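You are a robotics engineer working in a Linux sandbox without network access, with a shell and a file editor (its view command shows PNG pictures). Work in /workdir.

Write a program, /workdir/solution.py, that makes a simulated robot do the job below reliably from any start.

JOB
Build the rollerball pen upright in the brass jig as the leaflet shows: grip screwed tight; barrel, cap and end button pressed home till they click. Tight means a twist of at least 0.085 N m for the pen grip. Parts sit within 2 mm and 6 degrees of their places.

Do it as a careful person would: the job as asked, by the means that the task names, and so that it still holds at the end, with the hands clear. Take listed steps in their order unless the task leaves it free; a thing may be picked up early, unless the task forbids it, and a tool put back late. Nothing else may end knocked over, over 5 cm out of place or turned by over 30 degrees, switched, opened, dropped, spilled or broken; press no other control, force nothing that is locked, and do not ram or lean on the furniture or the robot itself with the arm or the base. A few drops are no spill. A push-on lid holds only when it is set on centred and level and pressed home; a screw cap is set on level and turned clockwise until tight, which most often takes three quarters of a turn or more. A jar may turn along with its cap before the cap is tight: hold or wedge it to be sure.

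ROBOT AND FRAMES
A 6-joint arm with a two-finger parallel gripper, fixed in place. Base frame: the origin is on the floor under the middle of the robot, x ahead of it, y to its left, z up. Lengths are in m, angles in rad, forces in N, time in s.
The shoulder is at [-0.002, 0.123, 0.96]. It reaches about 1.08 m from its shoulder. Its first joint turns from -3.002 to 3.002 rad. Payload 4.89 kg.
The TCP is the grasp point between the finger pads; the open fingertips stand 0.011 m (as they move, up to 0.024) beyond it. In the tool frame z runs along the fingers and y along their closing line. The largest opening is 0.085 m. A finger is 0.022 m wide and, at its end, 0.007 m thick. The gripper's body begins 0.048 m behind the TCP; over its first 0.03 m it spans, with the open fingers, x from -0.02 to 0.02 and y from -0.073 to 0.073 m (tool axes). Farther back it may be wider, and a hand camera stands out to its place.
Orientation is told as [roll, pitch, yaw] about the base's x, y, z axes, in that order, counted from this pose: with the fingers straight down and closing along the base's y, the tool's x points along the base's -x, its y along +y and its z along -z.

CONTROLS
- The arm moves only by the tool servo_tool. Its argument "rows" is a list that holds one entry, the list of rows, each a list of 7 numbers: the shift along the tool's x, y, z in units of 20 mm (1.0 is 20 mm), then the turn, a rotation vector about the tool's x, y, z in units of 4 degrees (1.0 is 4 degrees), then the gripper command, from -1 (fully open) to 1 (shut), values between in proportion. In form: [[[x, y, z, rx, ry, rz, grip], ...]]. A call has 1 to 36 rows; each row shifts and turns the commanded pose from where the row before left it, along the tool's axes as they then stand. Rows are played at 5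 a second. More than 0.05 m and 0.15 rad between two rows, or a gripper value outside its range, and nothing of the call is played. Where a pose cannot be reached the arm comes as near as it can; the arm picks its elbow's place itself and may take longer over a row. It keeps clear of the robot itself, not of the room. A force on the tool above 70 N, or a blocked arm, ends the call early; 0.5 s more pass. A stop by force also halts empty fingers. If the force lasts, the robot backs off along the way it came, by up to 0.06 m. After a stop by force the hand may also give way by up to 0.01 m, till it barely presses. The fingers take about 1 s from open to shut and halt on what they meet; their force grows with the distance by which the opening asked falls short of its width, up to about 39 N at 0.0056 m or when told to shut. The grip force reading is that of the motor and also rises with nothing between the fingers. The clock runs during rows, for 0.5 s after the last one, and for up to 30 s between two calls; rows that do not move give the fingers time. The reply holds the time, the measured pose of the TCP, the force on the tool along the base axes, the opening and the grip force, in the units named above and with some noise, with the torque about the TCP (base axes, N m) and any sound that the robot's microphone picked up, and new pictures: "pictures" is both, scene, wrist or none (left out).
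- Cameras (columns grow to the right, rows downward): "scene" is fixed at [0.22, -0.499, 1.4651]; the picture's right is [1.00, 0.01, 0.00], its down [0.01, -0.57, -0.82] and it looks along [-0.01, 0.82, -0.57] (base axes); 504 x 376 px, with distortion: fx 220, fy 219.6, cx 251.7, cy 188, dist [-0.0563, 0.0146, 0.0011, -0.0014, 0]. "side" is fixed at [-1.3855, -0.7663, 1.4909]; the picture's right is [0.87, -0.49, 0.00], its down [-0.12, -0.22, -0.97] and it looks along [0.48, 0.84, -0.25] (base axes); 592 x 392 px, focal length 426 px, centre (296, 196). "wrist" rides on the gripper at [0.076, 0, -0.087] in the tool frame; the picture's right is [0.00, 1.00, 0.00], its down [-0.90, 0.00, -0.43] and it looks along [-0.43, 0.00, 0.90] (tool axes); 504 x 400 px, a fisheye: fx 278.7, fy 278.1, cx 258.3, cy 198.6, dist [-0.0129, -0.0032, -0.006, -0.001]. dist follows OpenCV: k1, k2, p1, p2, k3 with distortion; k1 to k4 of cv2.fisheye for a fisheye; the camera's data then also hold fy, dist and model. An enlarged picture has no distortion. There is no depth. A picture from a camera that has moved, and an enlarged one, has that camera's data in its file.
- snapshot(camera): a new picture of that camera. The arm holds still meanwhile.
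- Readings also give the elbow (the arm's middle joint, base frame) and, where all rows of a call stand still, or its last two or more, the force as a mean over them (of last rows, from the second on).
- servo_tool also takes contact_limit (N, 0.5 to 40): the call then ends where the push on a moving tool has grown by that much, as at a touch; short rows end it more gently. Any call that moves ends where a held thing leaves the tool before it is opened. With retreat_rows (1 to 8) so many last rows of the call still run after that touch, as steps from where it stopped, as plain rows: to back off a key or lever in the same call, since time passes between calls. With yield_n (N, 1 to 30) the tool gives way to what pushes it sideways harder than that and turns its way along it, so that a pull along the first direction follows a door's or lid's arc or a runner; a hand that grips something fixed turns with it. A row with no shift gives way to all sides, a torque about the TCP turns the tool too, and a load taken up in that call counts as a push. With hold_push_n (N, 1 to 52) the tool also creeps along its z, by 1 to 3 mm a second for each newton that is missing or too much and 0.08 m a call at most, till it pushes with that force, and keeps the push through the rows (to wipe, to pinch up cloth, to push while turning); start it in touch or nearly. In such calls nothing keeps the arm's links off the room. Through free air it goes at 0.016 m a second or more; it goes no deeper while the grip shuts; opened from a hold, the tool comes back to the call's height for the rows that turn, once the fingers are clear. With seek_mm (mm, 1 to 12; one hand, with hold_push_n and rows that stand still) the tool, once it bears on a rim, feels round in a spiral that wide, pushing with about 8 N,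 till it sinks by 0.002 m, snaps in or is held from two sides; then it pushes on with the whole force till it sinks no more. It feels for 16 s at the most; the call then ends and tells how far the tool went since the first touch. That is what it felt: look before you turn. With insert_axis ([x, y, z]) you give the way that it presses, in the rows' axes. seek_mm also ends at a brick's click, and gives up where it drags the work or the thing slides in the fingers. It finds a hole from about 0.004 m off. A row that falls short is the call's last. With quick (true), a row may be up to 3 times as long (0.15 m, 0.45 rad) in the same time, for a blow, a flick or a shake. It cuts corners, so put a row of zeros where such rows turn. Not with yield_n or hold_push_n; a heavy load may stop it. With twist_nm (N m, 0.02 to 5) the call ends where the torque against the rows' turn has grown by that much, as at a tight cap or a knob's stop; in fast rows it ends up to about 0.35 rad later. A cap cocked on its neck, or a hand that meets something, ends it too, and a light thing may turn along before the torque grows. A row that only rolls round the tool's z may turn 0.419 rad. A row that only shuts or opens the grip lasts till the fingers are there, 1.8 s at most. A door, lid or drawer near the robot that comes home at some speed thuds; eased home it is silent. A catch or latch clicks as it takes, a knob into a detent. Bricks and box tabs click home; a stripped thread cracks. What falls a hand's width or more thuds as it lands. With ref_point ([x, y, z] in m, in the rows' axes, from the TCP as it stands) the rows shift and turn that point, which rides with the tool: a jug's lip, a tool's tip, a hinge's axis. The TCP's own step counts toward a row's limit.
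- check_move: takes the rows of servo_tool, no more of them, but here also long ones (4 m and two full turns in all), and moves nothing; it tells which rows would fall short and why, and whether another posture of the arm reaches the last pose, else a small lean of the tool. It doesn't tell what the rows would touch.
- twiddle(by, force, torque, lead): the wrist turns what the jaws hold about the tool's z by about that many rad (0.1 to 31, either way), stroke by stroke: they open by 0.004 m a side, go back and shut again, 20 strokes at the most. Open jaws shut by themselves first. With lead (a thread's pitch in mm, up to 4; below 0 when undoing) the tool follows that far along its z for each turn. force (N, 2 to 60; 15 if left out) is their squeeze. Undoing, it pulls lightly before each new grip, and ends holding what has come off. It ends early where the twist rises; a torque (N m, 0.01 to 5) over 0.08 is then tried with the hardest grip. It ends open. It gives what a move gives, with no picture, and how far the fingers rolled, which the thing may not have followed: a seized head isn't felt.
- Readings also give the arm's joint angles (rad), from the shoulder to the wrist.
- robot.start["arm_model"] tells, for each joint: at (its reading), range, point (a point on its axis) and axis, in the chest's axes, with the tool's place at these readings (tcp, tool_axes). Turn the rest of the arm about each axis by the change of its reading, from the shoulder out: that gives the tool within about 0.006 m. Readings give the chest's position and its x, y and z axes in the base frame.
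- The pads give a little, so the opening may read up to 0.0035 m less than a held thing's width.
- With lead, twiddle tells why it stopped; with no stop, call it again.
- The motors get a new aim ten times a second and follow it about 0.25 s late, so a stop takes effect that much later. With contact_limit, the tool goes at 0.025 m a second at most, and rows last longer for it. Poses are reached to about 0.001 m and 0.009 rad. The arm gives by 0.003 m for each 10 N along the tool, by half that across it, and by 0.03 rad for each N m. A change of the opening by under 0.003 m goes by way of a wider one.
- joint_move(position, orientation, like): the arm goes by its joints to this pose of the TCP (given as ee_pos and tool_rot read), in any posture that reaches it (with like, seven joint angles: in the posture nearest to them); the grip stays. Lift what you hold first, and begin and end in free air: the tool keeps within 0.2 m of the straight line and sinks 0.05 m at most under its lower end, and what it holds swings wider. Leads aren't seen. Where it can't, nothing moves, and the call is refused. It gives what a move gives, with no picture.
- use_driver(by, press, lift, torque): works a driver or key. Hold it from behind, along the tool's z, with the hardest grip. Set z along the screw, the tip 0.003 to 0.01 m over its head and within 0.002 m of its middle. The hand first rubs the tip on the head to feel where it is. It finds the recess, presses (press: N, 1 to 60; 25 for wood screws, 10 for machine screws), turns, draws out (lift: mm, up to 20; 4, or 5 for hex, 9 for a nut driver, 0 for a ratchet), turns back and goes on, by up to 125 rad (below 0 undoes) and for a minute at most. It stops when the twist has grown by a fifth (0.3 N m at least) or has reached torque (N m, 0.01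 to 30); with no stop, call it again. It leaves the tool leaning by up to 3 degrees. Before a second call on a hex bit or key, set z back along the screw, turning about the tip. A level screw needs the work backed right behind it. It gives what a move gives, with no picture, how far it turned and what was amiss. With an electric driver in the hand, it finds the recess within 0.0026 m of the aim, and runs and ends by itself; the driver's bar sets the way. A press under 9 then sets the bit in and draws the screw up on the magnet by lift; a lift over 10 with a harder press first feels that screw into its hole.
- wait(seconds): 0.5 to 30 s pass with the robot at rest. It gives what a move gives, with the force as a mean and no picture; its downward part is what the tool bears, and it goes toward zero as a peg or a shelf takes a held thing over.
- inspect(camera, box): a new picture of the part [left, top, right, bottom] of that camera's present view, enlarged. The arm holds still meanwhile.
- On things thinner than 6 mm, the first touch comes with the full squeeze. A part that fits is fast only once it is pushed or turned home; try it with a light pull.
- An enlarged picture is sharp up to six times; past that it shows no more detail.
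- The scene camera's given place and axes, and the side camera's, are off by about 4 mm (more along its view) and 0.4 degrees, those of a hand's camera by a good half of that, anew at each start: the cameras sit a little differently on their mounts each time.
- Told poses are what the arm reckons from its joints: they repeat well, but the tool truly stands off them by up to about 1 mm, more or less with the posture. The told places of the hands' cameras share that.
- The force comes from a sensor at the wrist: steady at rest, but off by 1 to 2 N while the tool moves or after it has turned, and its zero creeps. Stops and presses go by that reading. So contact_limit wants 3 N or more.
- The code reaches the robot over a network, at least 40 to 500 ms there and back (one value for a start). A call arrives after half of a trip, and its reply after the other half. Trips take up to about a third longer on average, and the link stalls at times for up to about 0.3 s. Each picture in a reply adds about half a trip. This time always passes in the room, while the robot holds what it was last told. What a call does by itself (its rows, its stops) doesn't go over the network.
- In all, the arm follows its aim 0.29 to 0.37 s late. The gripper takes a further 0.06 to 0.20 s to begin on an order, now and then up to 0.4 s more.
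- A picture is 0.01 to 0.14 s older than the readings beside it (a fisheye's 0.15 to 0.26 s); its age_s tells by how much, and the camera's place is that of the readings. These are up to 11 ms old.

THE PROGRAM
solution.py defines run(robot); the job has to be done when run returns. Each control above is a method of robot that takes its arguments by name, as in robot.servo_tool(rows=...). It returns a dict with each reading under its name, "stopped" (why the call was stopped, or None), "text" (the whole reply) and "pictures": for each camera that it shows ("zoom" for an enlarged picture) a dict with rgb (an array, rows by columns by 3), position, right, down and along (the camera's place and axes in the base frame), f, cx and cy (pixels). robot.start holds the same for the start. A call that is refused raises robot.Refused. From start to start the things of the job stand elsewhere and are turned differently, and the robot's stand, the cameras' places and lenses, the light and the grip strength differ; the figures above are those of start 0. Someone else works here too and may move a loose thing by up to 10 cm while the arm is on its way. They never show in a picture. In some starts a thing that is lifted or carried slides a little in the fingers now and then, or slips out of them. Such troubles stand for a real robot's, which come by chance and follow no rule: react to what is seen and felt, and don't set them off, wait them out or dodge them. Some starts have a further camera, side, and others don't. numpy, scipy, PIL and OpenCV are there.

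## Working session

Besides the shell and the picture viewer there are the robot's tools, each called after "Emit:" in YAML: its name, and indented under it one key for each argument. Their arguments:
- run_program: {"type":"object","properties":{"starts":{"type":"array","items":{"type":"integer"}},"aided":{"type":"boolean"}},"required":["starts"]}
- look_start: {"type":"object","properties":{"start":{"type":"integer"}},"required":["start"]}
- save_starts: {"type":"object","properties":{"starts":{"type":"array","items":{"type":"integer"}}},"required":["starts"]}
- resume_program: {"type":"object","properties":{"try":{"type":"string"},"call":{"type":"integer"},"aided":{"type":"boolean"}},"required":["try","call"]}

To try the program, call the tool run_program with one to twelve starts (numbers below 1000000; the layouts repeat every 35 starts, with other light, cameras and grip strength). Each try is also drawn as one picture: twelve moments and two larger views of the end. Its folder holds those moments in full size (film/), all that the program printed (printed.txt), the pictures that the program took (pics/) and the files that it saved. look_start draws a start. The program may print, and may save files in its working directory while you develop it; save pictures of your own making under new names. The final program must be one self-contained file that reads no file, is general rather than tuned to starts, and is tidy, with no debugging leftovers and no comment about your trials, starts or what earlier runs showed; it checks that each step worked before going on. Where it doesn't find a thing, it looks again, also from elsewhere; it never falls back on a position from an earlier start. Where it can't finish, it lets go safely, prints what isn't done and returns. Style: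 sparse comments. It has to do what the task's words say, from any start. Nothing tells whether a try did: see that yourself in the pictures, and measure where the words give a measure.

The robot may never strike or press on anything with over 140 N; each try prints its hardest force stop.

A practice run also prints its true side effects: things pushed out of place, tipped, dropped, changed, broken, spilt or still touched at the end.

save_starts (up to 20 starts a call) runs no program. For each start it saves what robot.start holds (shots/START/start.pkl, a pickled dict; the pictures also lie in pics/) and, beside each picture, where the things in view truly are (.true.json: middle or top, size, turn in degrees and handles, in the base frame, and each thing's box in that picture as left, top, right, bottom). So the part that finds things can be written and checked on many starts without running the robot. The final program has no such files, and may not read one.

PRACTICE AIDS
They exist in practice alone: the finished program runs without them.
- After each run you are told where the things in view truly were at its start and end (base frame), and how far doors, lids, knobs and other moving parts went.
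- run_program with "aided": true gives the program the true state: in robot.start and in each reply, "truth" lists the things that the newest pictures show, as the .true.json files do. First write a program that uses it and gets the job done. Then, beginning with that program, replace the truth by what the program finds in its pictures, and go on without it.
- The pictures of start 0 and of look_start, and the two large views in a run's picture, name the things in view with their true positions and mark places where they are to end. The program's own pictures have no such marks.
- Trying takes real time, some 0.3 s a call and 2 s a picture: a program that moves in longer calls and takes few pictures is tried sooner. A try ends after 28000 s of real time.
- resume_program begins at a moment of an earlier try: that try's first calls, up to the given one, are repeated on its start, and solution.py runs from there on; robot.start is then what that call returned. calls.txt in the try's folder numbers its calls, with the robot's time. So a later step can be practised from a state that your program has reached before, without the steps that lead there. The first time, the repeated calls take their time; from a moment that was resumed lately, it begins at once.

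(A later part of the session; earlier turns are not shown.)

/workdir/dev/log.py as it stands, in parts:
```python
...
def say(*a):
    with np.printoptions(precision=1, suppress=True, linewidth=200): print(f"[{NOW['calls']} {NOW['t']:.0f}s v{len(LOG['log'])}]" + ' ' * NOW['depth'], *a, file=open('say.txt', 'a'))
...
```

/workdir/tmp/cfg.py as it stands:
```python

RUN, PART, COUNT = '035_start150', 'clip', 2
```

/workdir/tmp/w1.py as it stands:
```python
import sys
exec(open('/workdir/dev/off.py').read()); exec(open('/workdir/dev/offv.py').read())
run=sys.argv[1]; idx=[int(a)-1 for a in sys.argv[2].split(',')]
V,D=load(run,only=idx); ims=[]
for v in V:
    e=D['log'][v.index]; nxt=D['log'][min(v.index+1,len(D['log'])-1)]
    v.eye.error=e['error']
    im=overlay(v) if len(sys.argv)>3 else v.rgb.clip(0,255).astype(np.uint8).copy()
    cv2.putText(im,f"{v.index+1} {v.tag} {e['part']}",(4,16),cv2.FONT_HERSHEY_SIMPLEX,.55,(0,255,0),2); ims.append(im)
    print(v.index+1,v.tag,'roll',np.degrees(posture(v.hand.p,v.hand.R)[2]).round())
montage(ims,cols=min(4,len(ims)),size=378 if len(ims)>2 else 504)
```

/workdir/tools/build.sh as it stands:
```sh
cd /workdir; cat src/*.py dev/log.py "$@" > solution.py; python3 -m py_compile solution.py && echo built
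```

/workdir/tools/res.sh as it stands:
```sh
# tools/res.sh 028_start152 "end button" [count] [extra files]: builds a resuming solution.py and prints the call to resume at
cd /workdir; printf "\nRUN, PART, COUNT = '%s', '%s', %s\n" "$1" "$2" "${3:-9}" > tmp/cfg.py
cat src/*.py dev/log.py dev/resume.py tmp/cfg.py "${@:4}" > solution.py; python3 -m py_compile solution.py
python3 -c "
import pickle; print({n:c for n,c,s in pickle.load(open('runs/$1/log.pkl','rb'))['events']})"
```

```bash
cd /workdir && grep -l "heard: pop" runs/*/say.txt; grep -B8 -A3 "heard: pop" runs/0{35,37,40,46}_*/say.txt | cut -c1-170 | head -30; bash tools/build.sh; cp -r src tmp/src_047
```

```text
runs/030_start164/say.txt
runs/035_start155/say.txt
runs/038_start192/say.txt
runs/035_start155/say.txt-[1858 2898s v120]     descend 37.1 3.5 met foot [  0.1   0.2 144. ] F [1.8, -0.3, 0.2]
runs/035_start155/say.txt-[1863 2905s v120]     descend 39.2 3.5 met foot [ -0.4  -0.1 144.1] F [1.3, 0.1, -0.1]
runs/035_start155/say.txt-[1868 2911s v120]     descend 39.6 3.5 met foot [  0.9   0.  144.4] F [0.9, 0.2, 1.5]
runs/035_start155/say.txt-[1873 2918s v120]     descend 39.3 3.5 met foot [  0.6  -0.3 143.4] F [1.6, 0.7, 0.1]
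runs/035_start155/say.txt-[1875 2920s v120]     descend 38.9 3.5 met foot [  0.5  -0.4 144.4] F [1.4, 0.8, 1.2]
runs/035_start155/say.txt-[1880 2927s v120]     descend 39.7 3.5 met foot [  0.   -1.1 144.6] F [1.3, 0.9, 1.2]
runs/035_start155/say.txt-[1885 2934s v120]     descend 40.1 3.5 met foot [  0.4   0.8 144.6] F [1.0, 0.1, 1.0]
runs/035_start155/say.txt-[1890 2940s v120]     descend 39.8 3.5 met foot [  0.   -0.4 143.8] F [1.2, -0.4, 0.9]
runs/035_start155/say.txt:[1893 2944s v120]      * servo_tool heard: pop None [1.0, 0.0, -0.1]
runs/035_start155/say.txt-[1894 2946s v120]     descend 40.3 3.5 met foot [ -0.4  -0.2 145.7] F [0.6, 0.4, 1.2]
runs/035_start155/say.txt-[1899 2952s v120]     descend 40.9 3.5 met foot [ -0.4   0.3 146.3] F [0.8, 0.7, -0.7]
runs/035_start155/say.txt-[1903 2958s v120]     descend 41.7 3.5 met foot [ -0.4  -0.9 145. ] F [0.8, 0.3, -0.4]
built
```

Emit:
run_program:
  starts: [283,287,289,255,256,258,259,261]

```text
start 283: the program ran to its end; ended at 805 s after 344 calls; force stops 0; side effects: none; picture: runs/047_start283/film.png
truly, at the start (base frame, m): ink refill middle [0.671, 0.425, 0.967], turned -160.0 degrees; pocket clip middle [0.456, 0.271, 0.925], turned 64.0 degrees; pen barrel middle [0.784, 0.466, 0.955], turned -160.0 degrees; pen grip middle [0.38, 0.201, 0.933], turned 109.0 degrees; pen cap middle [0.618, 0.254, 0.94], turned -39.0 degrees; end button middle [0.486, 0.046, 0.907], turned 137.0 degrees; peg board middle [0.425, 0.275, 0.934], turned -138.0 degrees
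truly, at the end (base frame, m): ink refill middle [0.625, 0.287, 0.978], turned 177.0 degrees; trim ring middle [0.625, 0.286, 1.002], turned -154.0 degrees; pocket clip middle [0.625, 0.286, 1.035], turned -136.0 degrees; pen barrel middle [0.626, 0.286, 0.961], turned 160.0 degrees; pen cap middle [0.626, 0.286, 1.033], turned -92.0 degrees; end button middle [0.626, 0.286, 1.061], turned 173.0 degrees; peg board middle [0.425, 0.275, 0.934], turned -138.0 degrees; leaflet middle [0.8, 0.196, 1.033], turned -143.0 degrees; pen parts block middle [0.728, 0.445, 0.922], turned -160.0 degrees; top drawer middle [0.619, 0.3, 0.779], slid to 0.0 (shut 0.0, open 0.475)
truly, parts that move: top drawer slides from 0 (shut) to 475 (open) mm: 0 at the start, 0 to 0 on the way, 0 at the end; second drawer slides from 0 (shut) to 475 (open) mm: 0 at the start, 0 to 0 on the way, 0 at the end

start 287: the program ran to its end; ended at 872 s after 339 calls; force stops 0; side effects: none; picture: runs/047_start287/film.png
truly, at the start (base frame, m): ink refill middle [0.586, -0.048, 0.967], turned -113.0 degrees; trim ring middle [0.61, 0.008, 0.94], turned -113.0 degrees; pocket clip middle [0.643, -0.379, 0.925], turned 24.0 degrees; pen barrel middle [0.633, 0.063, 0.955], turned -113.0 degrees; pen grip middle [0.822, -0.072, 0.915], turned -13.0 degrees; pen cap middle [0.638, -0.179, 0.928], turned -56.0 degrees; end button middle [0.711, -0.144, 0.919], turned -155.0 degrees; peg board middle [0.69, -0.334, 0.934], turned -88.0 degrees; pen parts block middle [0.61, 0.008, 0.922], turned -113.0 degrees
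truly, at the end (base frame, m): ink refill middle [0.74, -0.155, 0.977], turned -124.0 degrees; trim ring middle [0.74, -0.155, 1.002], turned -124.0 degrees; pocket clip middle [0.74, -0.156, 1.035], turned -91.0 degrees; pen barrel middle [0.74, -0.155, 0.961], turned -95.0 degrees; pen cap middle [0.74, -0.155, 1.033], turned -42.0 degrees; end button middle [0.74, -0.155, 1.061], turned -176.0 degrees; peg board middle [0.69, -0.334, 0.934], turned -88.0 degrees; leaflet middle [0.952, -0.1, 1.033], turned -91.0 degrees; pen parts block middle [0.61, 0.008, 0.922], turned -113.0 degrees; top drawer middle [0.725, -0.15, 0.779], slid to 0.0 (shut 0.0, open 0.475)
truly, parts that move: top drawer slides from 0 (shut) to 475 (open) mm: 0 at the start, 0 to 0 on the way, 0 at the end; second drawer slides from 0 (shut) to 475 (open) mm: 0 at the start, 0 to 0 on the way, 0 at the end; third drawer slides from 0 (shut) to 475 (open) mm: 0 at the start, 0 to 0 on the way, 0 at the end

start 289: the program ran to its end; ended at 787 s after 345 calls; force stops 0; side effects: none; picture: runs/047_start289/film.png
truly, at the start (base frame, m): ink refill middle [0.722, 0.259, 0.967], turned -141.0 degrees; trim ring middle [0.768, 0.297, 0.94], turned -141.0 degrees; pocket clip middle [0.455, 0.15, 0.925], turned -11.0 degrees; pen barrel middle [0.814, 0.335, 0.955], turned -141.0 degrees; pen grip middle [0.665, 0.394, 0.915], turned 120.0 degrees; pen cap middle [0.657, 0.178, 0.928], turned 133.0 degrees; end button middle [0.513, 0.292, 0.907], turned 110.0 degrees
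truly, at the end (base frame, m): ink refill middle [0.625, 0.216, 0.977], turned -151.0 degrees; trim ring middle [0.625, 0.216, 1.002], turned -135.0 degrees; pocket clip middle [0.625, 0.215, 1.035], turned -136.0 degrees; pen barrel middle [0.626, 0.216, 0.961], turned -139.0 degrees; pen cap middle [0.626, 0.216, 1.033], turned 141.0 degrees; end button middle [0.626, 0.216, 1.061], turned 101.0 degrees; peg board middle [0.441, 0.157, 0.934], turned -139.0 degrees; pen parts block middle [0.768, 0.297, 0.922], turned -141.0 degrees; leaflet middle [0.852, 0.107, 1.033], turned -138.0 degrees; top drawer middle [0.619, 0.23, 0.779], slid to 0.0 (shut 0.0, open 0.475)
truly, parts that move: top drawer slides from 0 (shut) to 475 (open) mm: 0 at the start, 0 to 0 on the way, 0 at the end; second drawer slides from 0 (shut) to 475 (open) mm: 0 at the start, 0 to 0 on the way, 0 at the end

start 255: the program ran to its end; ended at 911 s after 357 calls; force stops 0; side effects: none; picture: runs/047_start255/film.png
truly, at the start (base frame, m): ink refill middle [0.701, 0.425, 0.967], turned -99.0 degrees; trim ring middle [0.711, 0.484, 0.94], turned -99.0 degrees; pocket clip middle [0.582, 0.18, 0.925], turned -3.0 degrees; pen barrel middle [0.72, 0.544, 0.955], turned -99.0 degrees; pen grip middle [0.84, 0.344, 0.915], turned -93.0 degrees; pen cap middle [0.607, 0.23, 0.946], turned -88.0 degrees; end button middle [0.548, 0.34, 0.907], turned 178.0 degrees; peg board middle [0.548, 0.187, 0.934], turned -147.0 degrees
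truly, at the end (base frame, m): trim ring middle [0.697, 0.286, 1.002], turned 175.0 degrees; pocket clip middle [0.696, 0.285, 1.035], turned -135.0 degrees; pen barrel middle [0.697, 0.286, 0.961], turned -139.0 degrees; pen cap middle [0.697, 0.286, 1.033], turned -100.0 degrees; end button middle [0.697, 0.286, 1.061], turned -176.0 degrees; peg board middle [0.548, 0.187, 0.934], turned -147.0 degrees; leaflet middle [0.845, 0.114, 1.033], turned -138.0 degrees; pen parts block middle [0.712, 0.484, 0.922], turned -99.0 degrees; top drawer middle [0.69, 0.3, 0.779], slid to 0.0 (shut 0.0, open 0.475)
truly, parts that move: top drawer slides from 0 (shut) to 475 (open) mm: 0 at the start, 0 to 0 on the way, 0 at the end; second drawer slides from 0 (shut) to 475 (open) mm: 0 at the start, 0 to 0 on the way, 0 at the end

start 256: the program ran to its end; ended at 918 s after 414 calls; force stops 0; side effects: none; picture: runs/047_start256/film.png
truly, at the start (base frame, m): ink refill middle [0.689, 0.414, 0.967], turned -149.0 degrees; trim ring middle [0.74, 0.445, 0.94], turned -149.0 degrees; pocket clip middle [0.47, 0.195, 0.926], turned 109.0 degrees; pen barrel middle [0.792, 0.475, 0.955], turned -149.0 degrees; pen grip middle [0.385, 0.167, 0.933], turned 94.0 degrees; pen cap middle [0.412, 0.222, 0.946], turned 122.0 degrees; end button middle [0.609, 0.043, 0.907], turned -13.0 degrees; peg board middle [0.447, 0.211, 0.934], turned -135.0 degrees; leaflet middle [0.841, 0.217, 1.033], turned -130.0 degrees; pen parts block middle [0.74, 0.445, 0.922], turned -149.0 degrees
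truly, at the end (base frame, m): ink refill middle [0.66, 0.251, 0.977], turned -172.0 degrees; trim ring middle [0.66, 0.251, 1.002], turned -167.0 degrees; pocket clip middle [0.659, 0.251, 1.035], turned -135.0 degrees; pen barrel middle [0.661, 0.251, 0.961], turned -138.0 degrees; pen cap middle [0.66, 0.251, 1.033], turned 114.0 degrees; end button middle [0.66, 0.252, 1.061], turned 14.0 degrees; peg board middle [0.447, 0.211, 0.934], turned -135.0 degrees; leaflet middle [0.841, 0.217, 1.033], turned -130.0 degrees; pen parts block middle [0.74, 0.445, 0.922], turned -149.0 degrees; top drawer middle [0.654, 0.265, 0.779], slid to 0.0 (shut 0.0, open 0.475)
truly, parts that move: top drawer slides from 0 (shut) to 475 (open) mm: 0 at the start, 0 to 0 on the way, 0 at the end; second drawer slides from 0 (shut) to 475 (open) mm: 0 at the start, 0 to 0 on the way, 0 at the end

start 258: the program ran to its end; ended at 853 s after 331 calls; force stops 0; side effects: none; picture: runs/047_start258/film.png
truly, at the start (base frame, m): ink refill middle [0.67, 0.261, 0.967], turned -129.0 degrees; trim ring middle [0.708, 0.308, 0.94], turned -129.0 degrees; pocket clip middle [0.535, -0.032, 0.926], turned -26.0 degrees; pen barrel middle [0.745, 0.355, 0.955], turned -129.0 degrees; pen grip middle [0.493, 0.01, 0.933], turned 141.0 degrees; pen cap middle [0.568, 0.201, 0.928], turned 78.0 degrees; end button middle [0.675, 0.082, 0.907], turned 6.0 degrees; peg board middle [0.562, 0.016, 0.934], turned -128.0 degrees; leaflet middle [0.885, 0.045, 1.033], turned -137.0 degrees; pen parts block middle [0.708, 0.308, 0.922], turned -129.0 degrees
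truly, at the end (base frame, m): ink refill middle [0.696, 0.145, 0.977], turned -142.0 degrees; trim ring middle [0.696, 0.146, 1.002], turned -143.0 degrees; pocket clip middle [0.696, 0.144, 1.035], turned -134.0 degrees; pen barrel middle [0.696, 0.145, 0.961], turned -140.0 degrees; pen cap middle [0.696, 0.145, 1.033], turned 69.0 degrees; end button middle [0.696, 0.145, 1.061], turned -40.0 degrees; peg board middle [0.562, 0.016, 0.934], turned -128.0 degrees; pen parts block middle [0.708, 0.308, 0.922], turned -129.0 degrees; leaflet middle [0.885, 0.045, 1.033], turned -137.0 degrees; top drawer middle [0.689, 0.159, 0.779], slid to 0.0 (shut 0.0, open 0.475)
truly, parts that move: top drawer slides from 0 (shut) to 475 (open) mm: 0 at the start, 0 to 0 on the way, 0 at the end; second drawer slides from 0 (shut) to 475 (open) mm: 0 at the start, 0 to 0 on the way, 0 at the end; third drawer slides from 0 (shut) to 475 (open) mm: 0 at the start, 0 to 0 on the way, 0 at the end

start 259: the program ran to its end; ended at 1604 s after 698 calls; force stops 0; side effects: none; picture: runs/047_start259/film.png
truly, at the start (base frame, m): ink refill middle [0.672, 0.474, 0.967], turned -106.0 degrees; pocket clip middle [0.54, 0.175, 0.926], turned 12.0 degrees; pen barrel middle [0.705, 0.59, 0.955], turned -106.0 degrees; pen grip middle [0.58, 0.3, 0.933], turned 89.0 degrees; pen cap middle [0.592, 0.357, 0.928], turned 18.0 degrees; end button middle [0.38, 0.245, 0.907], turned 126.0 degrees; peg board middle [0.536, 0.217, 0.934], turned -143.0 degrees
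truly, at the end (base frame, m): ink refill middle [0.661, 0.322, 0.977], turned -91.0 degrees; trim ring middle [0.661, 0.322, 1.002], turned -94.0 degrees; pocket clip middle [0.66, 0.321, 1.035], turned -137.0 degrees; pen barrel middle [0.661, 0.322, 0.961], turned -140.0 degrees; pen cap middle [0.661, 0.322, 1.033], turned 26.0 degrees; end button middle [0.661, 0.322, 1.061], turned 126.0 degrees; peg board middle [0.536, 0.217, 0.934], turned -143.0 degrees; leaflet middle [0.855, 0.229, 1.033], turned -136.0 degrees; pen parts block middle [0.692, 0.501, 0.922], turned -101.0 degrees; top drawer middle [0.654, 0.336, 0.779], slid to 0.0 (shut 0.0, open 0.475)
truly, parts that move: top drawer slides from 0 (shut) to 475 (open) mm: 0 at the start, 0 to 0 on the way, 0 at the end; second drawer slides from 0 (shut) to 475 (open) mm: 0 at the start, 0 to 0 on the way, 0 at the end; third drawer slides from 0 (shut) to 475 (open) mm: 0 at the start, 0 to 0 on the way, 0 at the end
refill: the refill slipped out

start 261: the program ran to its end; ended at 1063 s after 422 calls; force stops 0; side effects: none; picture: runs/047_start261/film.png
truly, at the start (base frame, m): ink refill middle [0.767, 0.372, 0.967], turned -145.0 degrees; pocket clip middle [0.475, 0.164, 0.925], turned 27.0 degrees; pen barrel middle [0.865, 0.441, 0.955], turned -145.0 degrees; pen grip middle [0.658, 0.312, 0.915], turned 58.0 degrees; pen cap middle [0.694, 0.084, 0.928], turned -155.0 degrees; peg board middle [0.532, 0.166, 0.934], turned -152.0 degrees; leaflet middle [0.818, 0.01, 1.033], turned -132.0 degrees
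truly, at the end (base frame, m): ink refill middle [0.696, 0.216, 0.977], turned -166.0 degrees; trim ring middle [0.696, 0.216, 1.002], turned -152.0 degrees; pocket clip middle [0.695, 0.215, 1.035], turned -135.0 degrees; pen barrel middle [0.696, 0.216, 0.961], turned -140.0 degrees; pen cap middle [0.696, 0.216, 1.033], turned -147.0 degrees; end button middle [0.696, 0.216, 1.061], turned 153.0 degrees; peg board middle [0.532, 0.166, 0.934], turned -152.0 degrees; leaflet middle [0.818, 0.01, 1.033], turned -132.0 degrees; pen parts block middle [0.816, 0.406, 0.922], turned -145.0 degrees; top drawer middle [0.689, 0.23, 0.779], slid to 0.0 (shut 0.0, open 0.475)
truly, parts that move: top drawer slides from 0 (shut) to 475 (open) mm: 0 at the start, 0 to 0 on the way, 0 at the end; second drawer slides from 0 (shut) to 475 (open) mm: 0 at the start, 0 to 0 on the way, 0 at the end; third drawer slides from 0 (shut) to 475 (open) mm: 0 at the start, 0 to 0 on the way, 0 at the end
barrel: a move ended early (stopped in row 14: the held thing left the tool; the commanded pose is now the measured one)
barrel: the barrel does not go in
```

```bash
cd /workdir; python3 tools/rep.py 047 14 | cut -c1-210
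```

```text
## 047_start255 (L10) ok [357 911s v87] end cpu 61 blocks {'grip': 2, 'clip': 5} turns 1
    134 341s v51 ring: fit approach q 0.13 moved [ 0.7 -0.1 0. ] turn [ 0.1 -0. 0. ]
    169 415s v57 grip: fit fit_grasp q 0.13 moved [-1. -0.3 -0.3] turn [ 0. -0.3 -0. ]
    169 415s v57 grip: fit fit_grasp q 0.56 moved [-0.9 -1.2 -4. ] turn [-1.2 2.4 0. ]
    254 691s v69 clip: put_down
## 047_start256 (L11) ok [414 918s v96] end cpu 69 blocks {'ring': 4, 'grip': 1, 'clip': 7} turns 1
    184 373s v56 grip: fit approach q 0.13 moved [ 0.2 0.5 -0. ] turn [-0.1 0.2 0. ]
    268 642s v69 clip: put_down
    279 665s v72 clip: fit approach q 0.0 moved [0. 0. 0.] turn [ 0. -0. 0.]
    307 729s v79 clip: put_down
    324 762s v83 clip: fit fit_grasp q 0.67 moved [ 0.6 -1.4 -4.9] turn [-3. 0.1 -0.6]
## 047_start258 (L13) ok [331 853s v86] end cpu 61 blocks {'grip': 1, 'clip': 1} turns 1
    250 671s v69 clip: put_down
## 047_start259 (L14) ok [698 1604s v252] end cpu 110 blocks {'grip': 1, 'clip': 1} turns 1
    122 266s v47 refill: fit fit_grasp q 0.35 moved [ 1.1 1.1 -9.1] turn [ 1.1 -0.6 0. ]
    132 284s v48 refill: feel_in RAISED Trouble('the refill slipped out')
    139 296s v50 refill: fit see_on_pen q 0.0 moved [ 0.1 -0.1 -0.7] turn [-0.2 -0.1 -0. ]
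    143 307s v52 refill: fit see_on_pen q 0.03 moved [-0.5 -0.5 0.8] turn [-0.9 0.6 -0. ]
    192 409s v67 ring: fit approach q 0.0 moved [-0. -0.1 -0. ] turn [0. 0. 0.]
    342 752s v140 ring: fit approach q 0.08 moved [ 0.2 -0.5 0. ] turn [-0.2 0.1 0.5]
    492 1091s v213 ring: fit approach q 0.04 moved [-0.5 -0.9 0. ] turn [-0.2 0.1 0.3]
    501 1110s v213 ring: put_down
    614 1434s v234 clip: put_down
## 047_start261 (L16) ok [422 1063s v108] end cpu 85 blocks {'barrel': 2, 'grip': 1} turns 1
    91 241s v39 barrel: * servo_tool stopped in row 14: the held thing left the tool; the commanded pose is now the measured one [0.2, 0.1, -0.4]
    91 241s v39 barrel: MOVE RAISED a move ended early (stopped in row 14: the held thing left t goal [ 726.5 223.7 1049.5] lean 18 roll -8 easy True miss [-0.2 0.1 -1. ] 0 q [ 6.7 19.6 0.
    124 321s v48 barrel: put_down
    153 386s v54 barrel: push_home RAISED short
    157 389s v56 barrel: fit fit_grasp q 0.57 moved [ 2.6 -0.7 -0.8] turn [ 0.1 -0. 0.2]
    164 408s v57 barrel: push_home RAISED short
    174 429s v60 barrel: push_home RAISED short
    180 444s v60 barrel: put_down
    348 913s v94 clip: fit fit_grasp q 0.7 moved [-1.1 -0.1 -4.7] turn [ 4.6 1.3 -0.2]
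    350 916s v95 clip: fit fit_grasp q 0.72 moved [-0.6 0.3 -3.1] turn [ 1.4 1.8 -1.1]
## 047_start283 (L3) ok [344 804s v86] end cpu 58 blocks {'grip': 2} turns 1
    258 642s v69 clip: put_down
    277 684s v73 clip: fit fit_grasp q 0.78 moved [ 0.5 0. -2.6] turn [ 1.4 -0.9 -0.7]
## 047_start287 (L7) ok [339 872s v83] end cpu 58 blocks {'ring': 5, 'grip': 1} turns 0
    194 451s v56 grip: fit approach q 0.18 moved [ 0.1 -0.3 -0. ] turn [-0. 0.4 -0. ]
    270 712s v69 clip: put_down
## 047_start289 (L9) ok [345 787s v86] end cpu 63 blocks {'grip': 2, 'clip': 1} turns 0
    254 606s v69 clip: put_down
    277 657s v72 clip: put_down
```

```bash
cd /workdir && sed -n '1,200p' runs/047_start259/say.txt | cut -c1-170 | awk '/== grip/{exit} {print}' | grep -v "^      " | tail -130
```

```text
[9 11s v5]  find_jig
[21 40s v11]  calibrate
[45 107s v23]  examine barrel [707.  589.9 905.9] -> ['barrel']
[49 118s v25]  examine refill [673.5 474.7 905.9] -> ['refill']
[53 126s v27]  examine trim ring [690.2 532.3 937.9] -> ['trim ring']
[57 136s v29]  examine cap [594.  358.  908.7] -> ['cap']
[61 146s v31]  examine grip [381.  245.5 906.7] -> ['end button']
[65 155s v33]  examine grip [544.5 157.  924.7] -> ['clip']
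[69 165s v35]  examine grip [582.  298.  924.7] -> ['grip']
[69 165s v35]  search_everywhere
[74 175s v35]     descend met 3 [0.2, -0.1, 0.7]
[74 175s v35]  press_on 3 -0.4
[82 191s v38] survey jig [662.8 321.8 899.4] -135.0 cal [-1.5  0.   3.2 -4.6  0.4 -3. ] 
[82 191s v38] == barrel
[82 191s v38]  plan direct 0.93 lean 9 -> 9 open 22.3
[85 197s v39]   fit approach q 0.55 moved [ 0.9 -0.2 -0. ] turn [0.1 0.2 0.3] 
[90 207s v39]  picked w 14.1 miss [-0.6  0.3  0.2]
[94 213s v41]   fit fit_grasp q 0.58 moved [ 0.3 -0.1 -0. ] turn [ 0.  -0.2 -0. ] 
[94 213s v41]   fit fit_grasp q 0.58 moved [ 0.5 -0.1 -0.3] turn [-0.  -0.1 -0.1] 
[94 213s v41]   fit fit_grasp q 0.58 moved [ 0.1  0.  -0.1] turn [-0.   0.  -0.1] 
[95 213s v42]   pen off [-0.4 -0.2]
[100 224s v42]    descend 7.1 3.5 free foot [-0.3 -0.  47. ] F [0.0, 0.3, -0.4]
[101 228s v42]     descend 8.0 6.6 free foot [ 0.2 -0.1 39.3] F [0.2, -0.3, 0.2]
[101 228s v42]  feel_in True
[102 232s v42]       * servo_tool heard: snap None [-2.1, -0.9, 16.8]
[102 232s v42]     descend 35.4 22 free foot [ 0.6 -0.2 12. ] F [-2.1, -0.9, 16.8]
[110 245s v44]    fit see_on_pen q 0.58 moved [-0.   0.   0.7] turn [-0.1 -0.1  0.4] 
[110 245s v44]  on pen 0.7 yaw 0.4
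[110 245s v44] == refill
[110 245s v44]  plan direct 0.97 lean 0 -> 0 open 14.4
[113 251s v45]   fit approach q 0.98 moved [ 0.9  0.  -0. ] turn [0.2 0.2 0. ] 
[118 261s v45]  picked w 5.8 miss [ 0.6 -0.2 -0.5]
[122 266s v47]   fit fit_grasp q 0.3 moved [-0.8  0.5 -0. ] turn [ 0.5  0.9 -0. ] 
[122 266s v47]   fit fit_grasp q 0.35 moved [ 1.1  1.1 -9.1] turn [ 1.1 -0.6  0. ] 
[122 266s v47]   fit fit_grasp q 0.4 moved [-0.2 -0.   0.3] turn [ 0.  -0.1 -0. ] 
[123 266s v48]   pen off [-0.3  0.2]
[128 276s v48]    descend 4.4 3.5 free foot [ -0.2  -0.5 114.5] F [-0.1, 0.2, 0.3]
[132 284s v48]     descend 9.1 3.5 free foot [  0.1   0.2 105.6] F [0.3, 0.0, 0.4]
[132 284s v48]  feel_in RAISED Trouble('the refill slipped out')
[135 289s v48]  empty_hand
[139 296s v50]    fit see_on_pen q 0.0 moved [ 0.1 -0.1 -0.7] turn [-0.2 -0.1 -0. ] 
[143 307s v52]    fit see_on_pen q 0.03 moved [-0.5 -0.5  0.8] turn [-0.9  0.6 -0. ] 
[143 307s v52]  on pen None yaw 120.2
[147 314s v54]   examine refill [662.8 321.8 899.4] -> []
[155 332s v58]   examine refill [673.3 474.5 905.4] -> []
[159 341s v60]   examine refill [717.3 251.8 902.4] -> ['refill']
[159 341s v60]   search_everywhere
[159 341s v60]  find_again refill 
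[159 341s v60]  plan direct 0.33 lean -36 -> 43 open 13.0
[162 349s v61]   fit approach q 0.73 moved [ 0.8  1.1 -0. ] turn [ 0.   0.1 -1. ] 
[167 358s v61]  picked w 6.1 miss [0.4 0.2 0.1]
[171 366s v63]   fit fit_grasp q 0.67 moved [0.8 0.1 0.2] turn [ 0.2 -0.1  0. ] 
[171 366s v63]   fit fit_grasp q 0.69 moved [ 2.4  0.7 -0.3] turn [-0.3  1.2  0. ] 
[171 366s v63]   fit fit_grasp q 0.69 moved [ 0.9  0.3 -0.3] turn [-0.2  0.6  0. ] 
[172 366s v64]   pen off [-0.2  0.3]
[177 376s v64]    descend 6.0 3.5 free foot [  0.2   0.8 113.8] F [-0.2, 0.4, 0.4]
[181 384s v64]     descend 8.8 3.5 free foot [  0.    0.5 105.2] F [-0.1, 0.3, 0.3]
[181 384s v64]  feel_in True
[182 391s v64]     descend 92.1 4.5 met foot [-0.4  0.3 19.1] F [0.6, -0.1, 0.0]
[189 403s v66]    fit see_on_pen q 0.95 moved [0.3 0.9 0.3] turn [-0.5  0.5 -0. ] 
[189 403s v66]  on pen 0.3 yaw -0.0
[189 403s v66] == trim ring
[189 403s v66]  plan direct 0.68 lean 0 -> -1 open 24.4
[192 409s v67]   fit approach q 0.0 moved [-0.  -0.1 -0. ] turn [0. 0. 0.] 
[197 419s v69]   examine trim ring [689.7 532.5 937.5] -> []
[205 434s v73]   examine trim ring [690.  532.1 937.4] -> []
[209 441s v75]   examine trim ring [693.2 500.  927.4] -> []
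[213 451s v77]   examine trim ring [714.2 491.  901.4] -> []
[217 463s v79]   examine trim ring [718.7 504.5 901.4] -> []
[241 519s v91]    examine trim ring [690.  532.1 937.4] -> []
[245 526s v93]    examine trim ring [693.3 502.3 927.4] -> []
[249 536s v95]    examine trim ring [481.8 505.3 901.4] -> []
[253 544s v97]    examine trim ring [451.8 481.3 901.4] -> []
[257 551s v99]    examine trim ring [448.8 499.3 901.4] -> []
[282 609s v111]    examine trim ring [690.  532.1 937.4] -> []
[286 616s v113]    examine trim ring [699.3 502.3 927.4] -> []
[286 616s v113]    examine trim ring [996.3 736.3 901.4] -> []
[290 623s v115]    examine trim ring [934.8 788.8 901.4] -> []
[290 623s v115]    examine trim ring [1035.3  742.3  901.4] -> []
[335 737s v137]    examine trim ring [690.  532.1 937.4] -> []
[339 745s v139]    examine trim ring [693.3 500.8 927.4] -> ['trim ring']
[339 745s v139]   search_everywhere
[339 745s v139]  find_again trim ring 
[339 745s v139]  plan DETOUR -0.26 lean 0 -> 0 open 24.4
[342 752s v140]   fit approach q 0.08 moved [ 0.2 -0.5  0. ] turn [-0.2  0.1  0.5] 
[347 762s v142]   examine trim ring [694.8 505.5 934.1] -> []
[355 778s v146]   examine trim ring [690.  532.1 937.4] -> []
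[359 785s v148]   examine trim ring [692.3 498.5 927.4] -> []
[363 793s v150]   examine trim ring [717.8 501.5 901.4] -> []
[367 804s v152]   examine trim ring [713.3 489.5 901.4] -> []
[391 859s v164]    examine trim ring [690.  532.1 937.4] -> []
[395 867s v166]    examine trim ring [693.3 503.8 927.4] -> []
[399 876s v168]    examine trim ring [478.8 503.8 901.4] -> []
[403 884s v170]    examine trim ring [450.3 479.8 901.4] -> []
[407 891s v172]    examine trim ring [450.3 500.8 901.4] -> []
[432 948s v184]    examine trim ring [690.  532.1 937.4] -> []
[436 956s v186]    examine trim ring [699.3 502.3 927.4] -> []
[436 956s v186]    examine trim ring [996.3 736.3 901.4] -> []
[440 962s v188]    examine trim ring [934.8 788.8 901.4] -> []
[440 962s v188]    examine trim ring [1035.3  742.3  901.4] -> []
[485 1076s v210]    examine trim ring [690.  532.1 937.4] -> []
[489 1084s v212]    examine trim ring [691.8 499.3 927.4] -> ['trim ring']
[489 1084s v212]   search_everywhere
[489 1084s v212]  find_again trim ring 
[489 1084s v212]  plan DETOUR -0.25 lean 0 -> 0 open 24.4
[492 1091s v213]   fit approach q 0.04 moved [-0.5 -0.9  0. ] turn [-0.2  0.1  0.3] 
[495 1097s v213]  picked w 17.3 miss [-0.3 -0.1  0.1]
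[498 1106s v213]     descend 14.8 3.5 free foot [-80.1 102.9   5.9] F [-0.3, -0.7, -0.1]
[501 1110s v213]  put_down
[503 1113s v213]  empty_hand
[508 1126s v215]   examine trim ring [582.7 424.7 905.3] -> ['trim ring']
[508 1126s v215]   search_everywhere
[508 1126s v215]  find_again trim ring 
[508 1126s v215]  plan direct 0.26 lean 0 -> 1 open 24.5
[511 1132s v216]   fit approach q 0.84 moved [-0. -0.  0.] turn [ 0.3 -0.3  0.1] 
[515 1140s v216]  picked w 17.3 miss [0.4 0.4 0.3]
[518 1146s v217]   fit fit_grasp q 0.73 moved [-0.2  0.  -0.2] turn [ 0.2 -0.4 -0. ] 
[518 1146s v217]   fit fit_grasp q 0.76 moved [ 0.5  0.4 -1.4] turn [ 0.9 -1.7 -0. ] 
[518 1146s v217]   fit fit_grasp q 0.77 moved [ 0.2  0.1 -0.2] turn [ 0.3 -0.3 -0. ] 
[519 1146s v218]   pen off [0.3 0.7]
[522 1153s v218]    descend 35.4 3.5 free foot [  0.  -0. 114.] F [0.5, -0.9, 0.2]
[526 1161s v218]     descend 8.6 3.5 free foot [ -0.5   1.4 104.7] F [-0.3, 0.3, 0.6]
[526 1161s v218]  feel_in True
[527 1164s v218]     descend 7.5 4.5 met foot [ -0.1   1.3 100.3] F [0.7, 0.5, -0.1]
[534 1177s v220]    fit see_on_pen q 0.65 moved [0.4 1.3 1. ] turn [-0.5  0.1  0. ] 
[534 1177s v220]  on pen 1.0 yaw 0.0
```

```bash
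cd /workdir && export OMP_NUM_THREADS=1 OPENBLAS_NUM_THREADS=1; ls runs/047_start259 runs/047_start259/film | head -40; grep -h "!! MOVED" runs/*/say.txt | cut -c1-170 | head -20; python3 tmp/w1.py 047_start259 45,55,56,57,58,62,67,68 o >/dev/null
```

```text
runs/047_start259:
calls.txt
film
film.png
log.pkl
pics
printed.txt
say.txt
solution.py
views.pkl

runs/047_start259/film:
00_0s.png
01_40s.png
02_113s.png
03_171s.png
04_241s.png
05_380s.png
06_531s.png
07_821s.png
08_961s.png
09_1126s.png
10_1417s.png
11_1604s.png
[273 710s v72]  !! MOVED end button [0.586, 0.164, 0.925] [0.562, 0.146, 0.925] 0 0 last seen 272
[278 650s v91]   !! MOVED ink refill [0.64, 0.287, 0.973] [0.65, 0.298, 0.926] 11 80 last seen 277
[279 651s v91]   !! MOVED ink refill [0.65, 0.298, 0.926] [0.654, 0.295, 0.915] 80 90 last seen 278
[252 646s v70]   !! MOVED end button [0.579, 0.279, 0.925] [0.575, 0.29, 0.908] 0 90 last seen 251
[70 166s v35]   !! MOVED end button [0.675, 0.082, 0.907] [0.704, 0.071, 0.907] 0 0 last seen 69
[1301 2130s v98]  !! MOVED trim ring [0.663, 0.322, 1.013] [0.658, 0.321, 1.013] 1 2 last seen 1300
[1399 2259s v100]    !! MOVED ink refill [0.658, 0.321, 0.991] [0.658, 0.321, 0.995] 3 4 last seen 1398
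[1419 2286s v100]    !! MOVED ink refill [0.656, 0.32, 0.997] [0.656, 0.32, 1.011] 5 4 last seen 1418
[1420 2289s v100]    !! MOVED ink refill [0.656, 0.32, 1.011] [0.659, 0.321, 0.991] 4 2 last seen 1419
[1905 2960s v120]   !! MOVED ink refill [0.655, 0.32, 1.002] [0.658, 0.321, 0.998] 6 4 last seen 1904
[1921 2982s v120]  !! MOVED trim ring [0.653, 0.32, 1.023] [0.657, 0.321, 1.023] 5 3 last seen 1920
[1994 3081s v122]    !! MOVED ink refill [0.657, 0.321, 0.999] [0.66, 0.324, 0.998] 4 2 last seen 1993
[1994 3081s v122]    !! MOVED trim ring [0.656, 0.32, 1.023] [0.66, 0.324, 1.023] 4 2 last seen 1993
[2018 3129s v127]  !! MOVED trim ring [0.66, 0.324, 1.023] [0.656, 0.323, 1.023] 2 4 last seen 2017
[2230 3410s v131]  !! MOVED ink refill [0.656, 0.321, 0.999] [0.656, 0.321, 1.004] 5 5 last seen 2229
[2231 3412s v131]  !! MOVED ink refill [0.656, 0.321, 1.004] [0.66, 0.321, 0.998] 5 1 last seen 2230
[2231 3412s v131]  !! MOVED trim ring [0.655, 0.321, 1.023] [0.659, 0.321, 1.023] 4 1 last seen 2230
[2471 3748s v140]  !! MOVED ink refill [0.656, 0.32, 0.998] [0.656, 0.32, 1.004] 6 5 last seen 2470
[2472 3749s v140]  !! MOVED ink refill [0.656, 0.32, 1.004] [0.659, 0.321, 0.998] 5 2 last seen 2471
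[2472 3749s v140]  !! MOVED trim ring [0.654, 0.319, 1.023] [0.659, 0.321, 1.023] 4 2 last seen 2471
```

View /workdir/tmp/m.png

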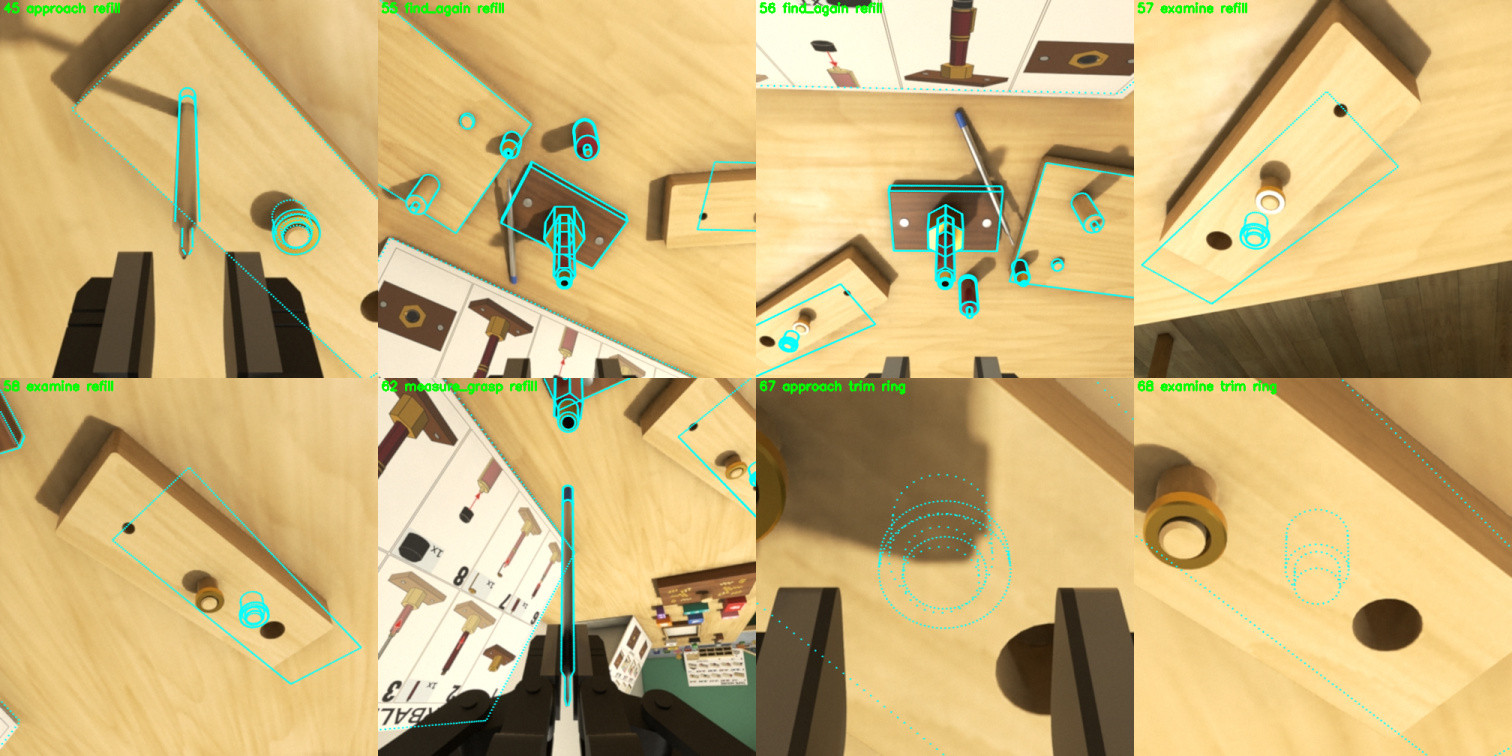

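```bash
cd /workdir && export OMP_NUM_THREADS=1 OPENBLAS_NUM_THREADS=1; sed -n '113,135p' runs/047_start259/calls.txt | cut -c1-220; python3 tmp/w1.py 047_start259 46,47,48,49,50,51,53,54 o >/dev/null
```

```text
113 251.2 s inspect
114 252.8 s servo_tool
115 254.2 s servo_tool
116 255.6 s servo_tool
117 259.6 s servo_tool
118 261.2 s servo_tool
119 263.0 s servo_tool
120 265.8 s servo_tool
121 265.9 s inspect
122 266.1 s inspect
123 268.2 s inspect
124 270.4 s servo_tool
125 271.8 s servo_tool
126 273.1 s servo_tool
127 274.6 s servo_tool
128 276.0 s servo_tool
129 277.3 s servo_tool
130 278.7 s servo_tool
131 280.1 s servo_tool
132 283.9 s servo_tool
133 285.4 s servo_tool
134 287.7 s servo_tool
135 289.1 s servo_tool
```

View /workdir/tmp/m.png

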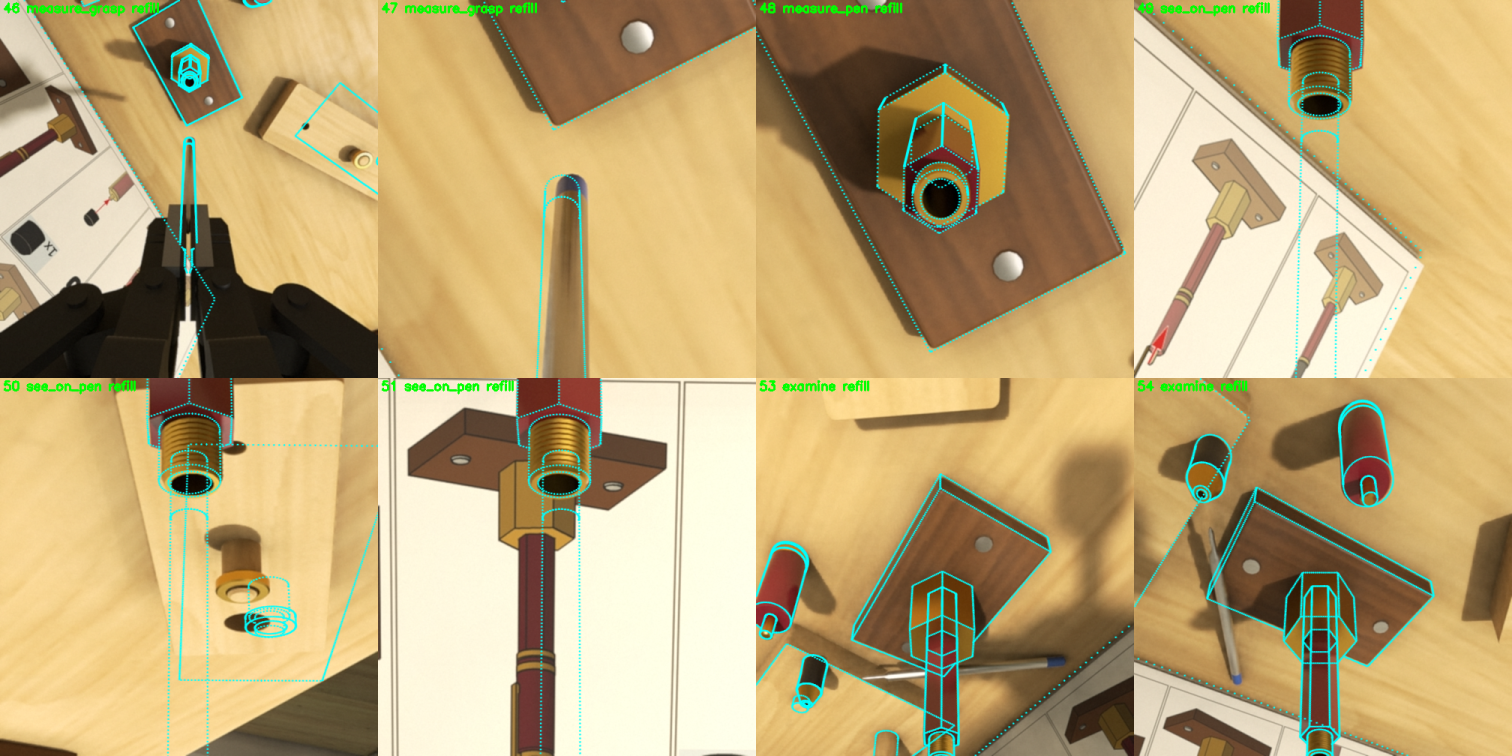

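```bash
cd /workdir && cat dev/resume.py && cat > dev/trace.py <<'EOF'

_nt = note_truth
def note_truth(r):
    _nt(r)
    T = {t['name']: t for t in r.get('truth') or []}
    say('      T', (np.array(r.get('ee_pos', [0,0,0])) * 1e3), r.get('contact_force'), r.get('grip_width'), *[f"| {n} {T[n]['centre']} {T[n].get('tilt')}" for n in TRACE if n in T])
TRACE = ['ink refill', 'pen parts block']
EOF
bash tools/res.sh 047_start259 refill 1 dev/trace.py
```

```text
# ---- resume from the start of a part of an earlier run (RUN, PART set below)
def build(self):
    s = {n: s for n, c, s in pickle.load(open(f'/workdir/runs/{RUN}/log.pkl', 'rb'))['events']}[PART]
    th = {n: Pose(*p) for n, p in s['things'].items()}; by = {p.name: p for p in PARTS}
    self.jig = th['jig']; self.fixtures = {JIG: th['jig'], LEAFLET: th['leaflet'], WALL: th['leaflet'], BOARD: th['board'], BLOCK: th['block']}
    self.built = {by[n]: th[n] for n in s['built']}; self.loose = {p: th[p.name] for p in PARTS if p.name in th and p not in self.built}
    self.eye.error, self.eye.gain = s['error'], s['gain']; self.arm.asked = self.arm.opening
    for part in PARTS[PARTS.index(by[PART]):][:globals().get('COUNT', 9)]:
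        self.mount(part); self.done.append(part)
Job.build = build
{'barrel': 82, 'refill': 110, 'trim ring': 189, 'grip': 534, 'cap': 573, 'clip': 600, 'end button': 663}
```

Emit:
resume_program:
  try: "047_start259"
  call: 110
  aided: true

```text
start 259: the program ran to its end; ended at 561 s after 148 calls; force stops 0; side effects: none; picture: runs/048_start259/film.png
truly, at the start (base frame, m): ink refill middle [0.672, 0.474, 0.967], turned -106.0 degrees; pocket clip middle [0.54, 0.175, 0.926], turned 12.0 degrees; pen barrel middle [0.705, 0.59, 0.955], turned -106.0 degrees; pen grip middle [0.58, 0.3, 0.933], turned 89.0 degrees; pen cap middle [0.592, 0.357, 0.928], turned 18.0 degrees; end button middle [0.38, 0.245, 0.907], turned 126.0 degrees; peg board middle [0.536, 0.217, 0.934], turned -143.0 degrees
truly, at the end (base frame, m): ink refill middle [0.662, 0.323, 0.977], turned -1.0 degrees; trim ring middle [0.69, 0.508, 0.94], turned -102.0 degrees; pocket clip middle [0.54, 0.175, 0.926], turned 12.0 degrees; pen barrel middle [0.661, 0.322, 0.961], turned -135.0 degrees; pen grip middle [0.58, 0.3, 0.933], turned 89.0 degrees; pen cap middle [0.592, 0.357, 0.928], turned 18.0 degrees; end button middle [0.38, 0.245, 0.907], turned 126.0 degrees; leaflet middle [0.855, 0.229, 1.033], turned -136.0 degrees; peg board middle [0.536, 0.217, 0.934], turned -143.0 degrees; pen parts block middle [0.69, 0.507, 0.922], turned -102.0 degrees; top drawer middle [0.654, 0.336, 0.779], slid to 0.0 (shut 0.0, open 0.475)
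truly, parts that move: top drawer slides from 0 (shut) to 475 (open) mm: 0 at the start, 0 to 0 on the way, 0 at the end; second drawer slides from 0 (shut) to 475 (open) mm: 0 at the start, 0 to 0 on the way, 0 at the end; third drawer slides from 0 (shut) to 475 (open) mm: 0 at the start, 0 to 0 on the way, 0 at the end
refill: the refill slipped out
refill: the fingers missed the refill
```

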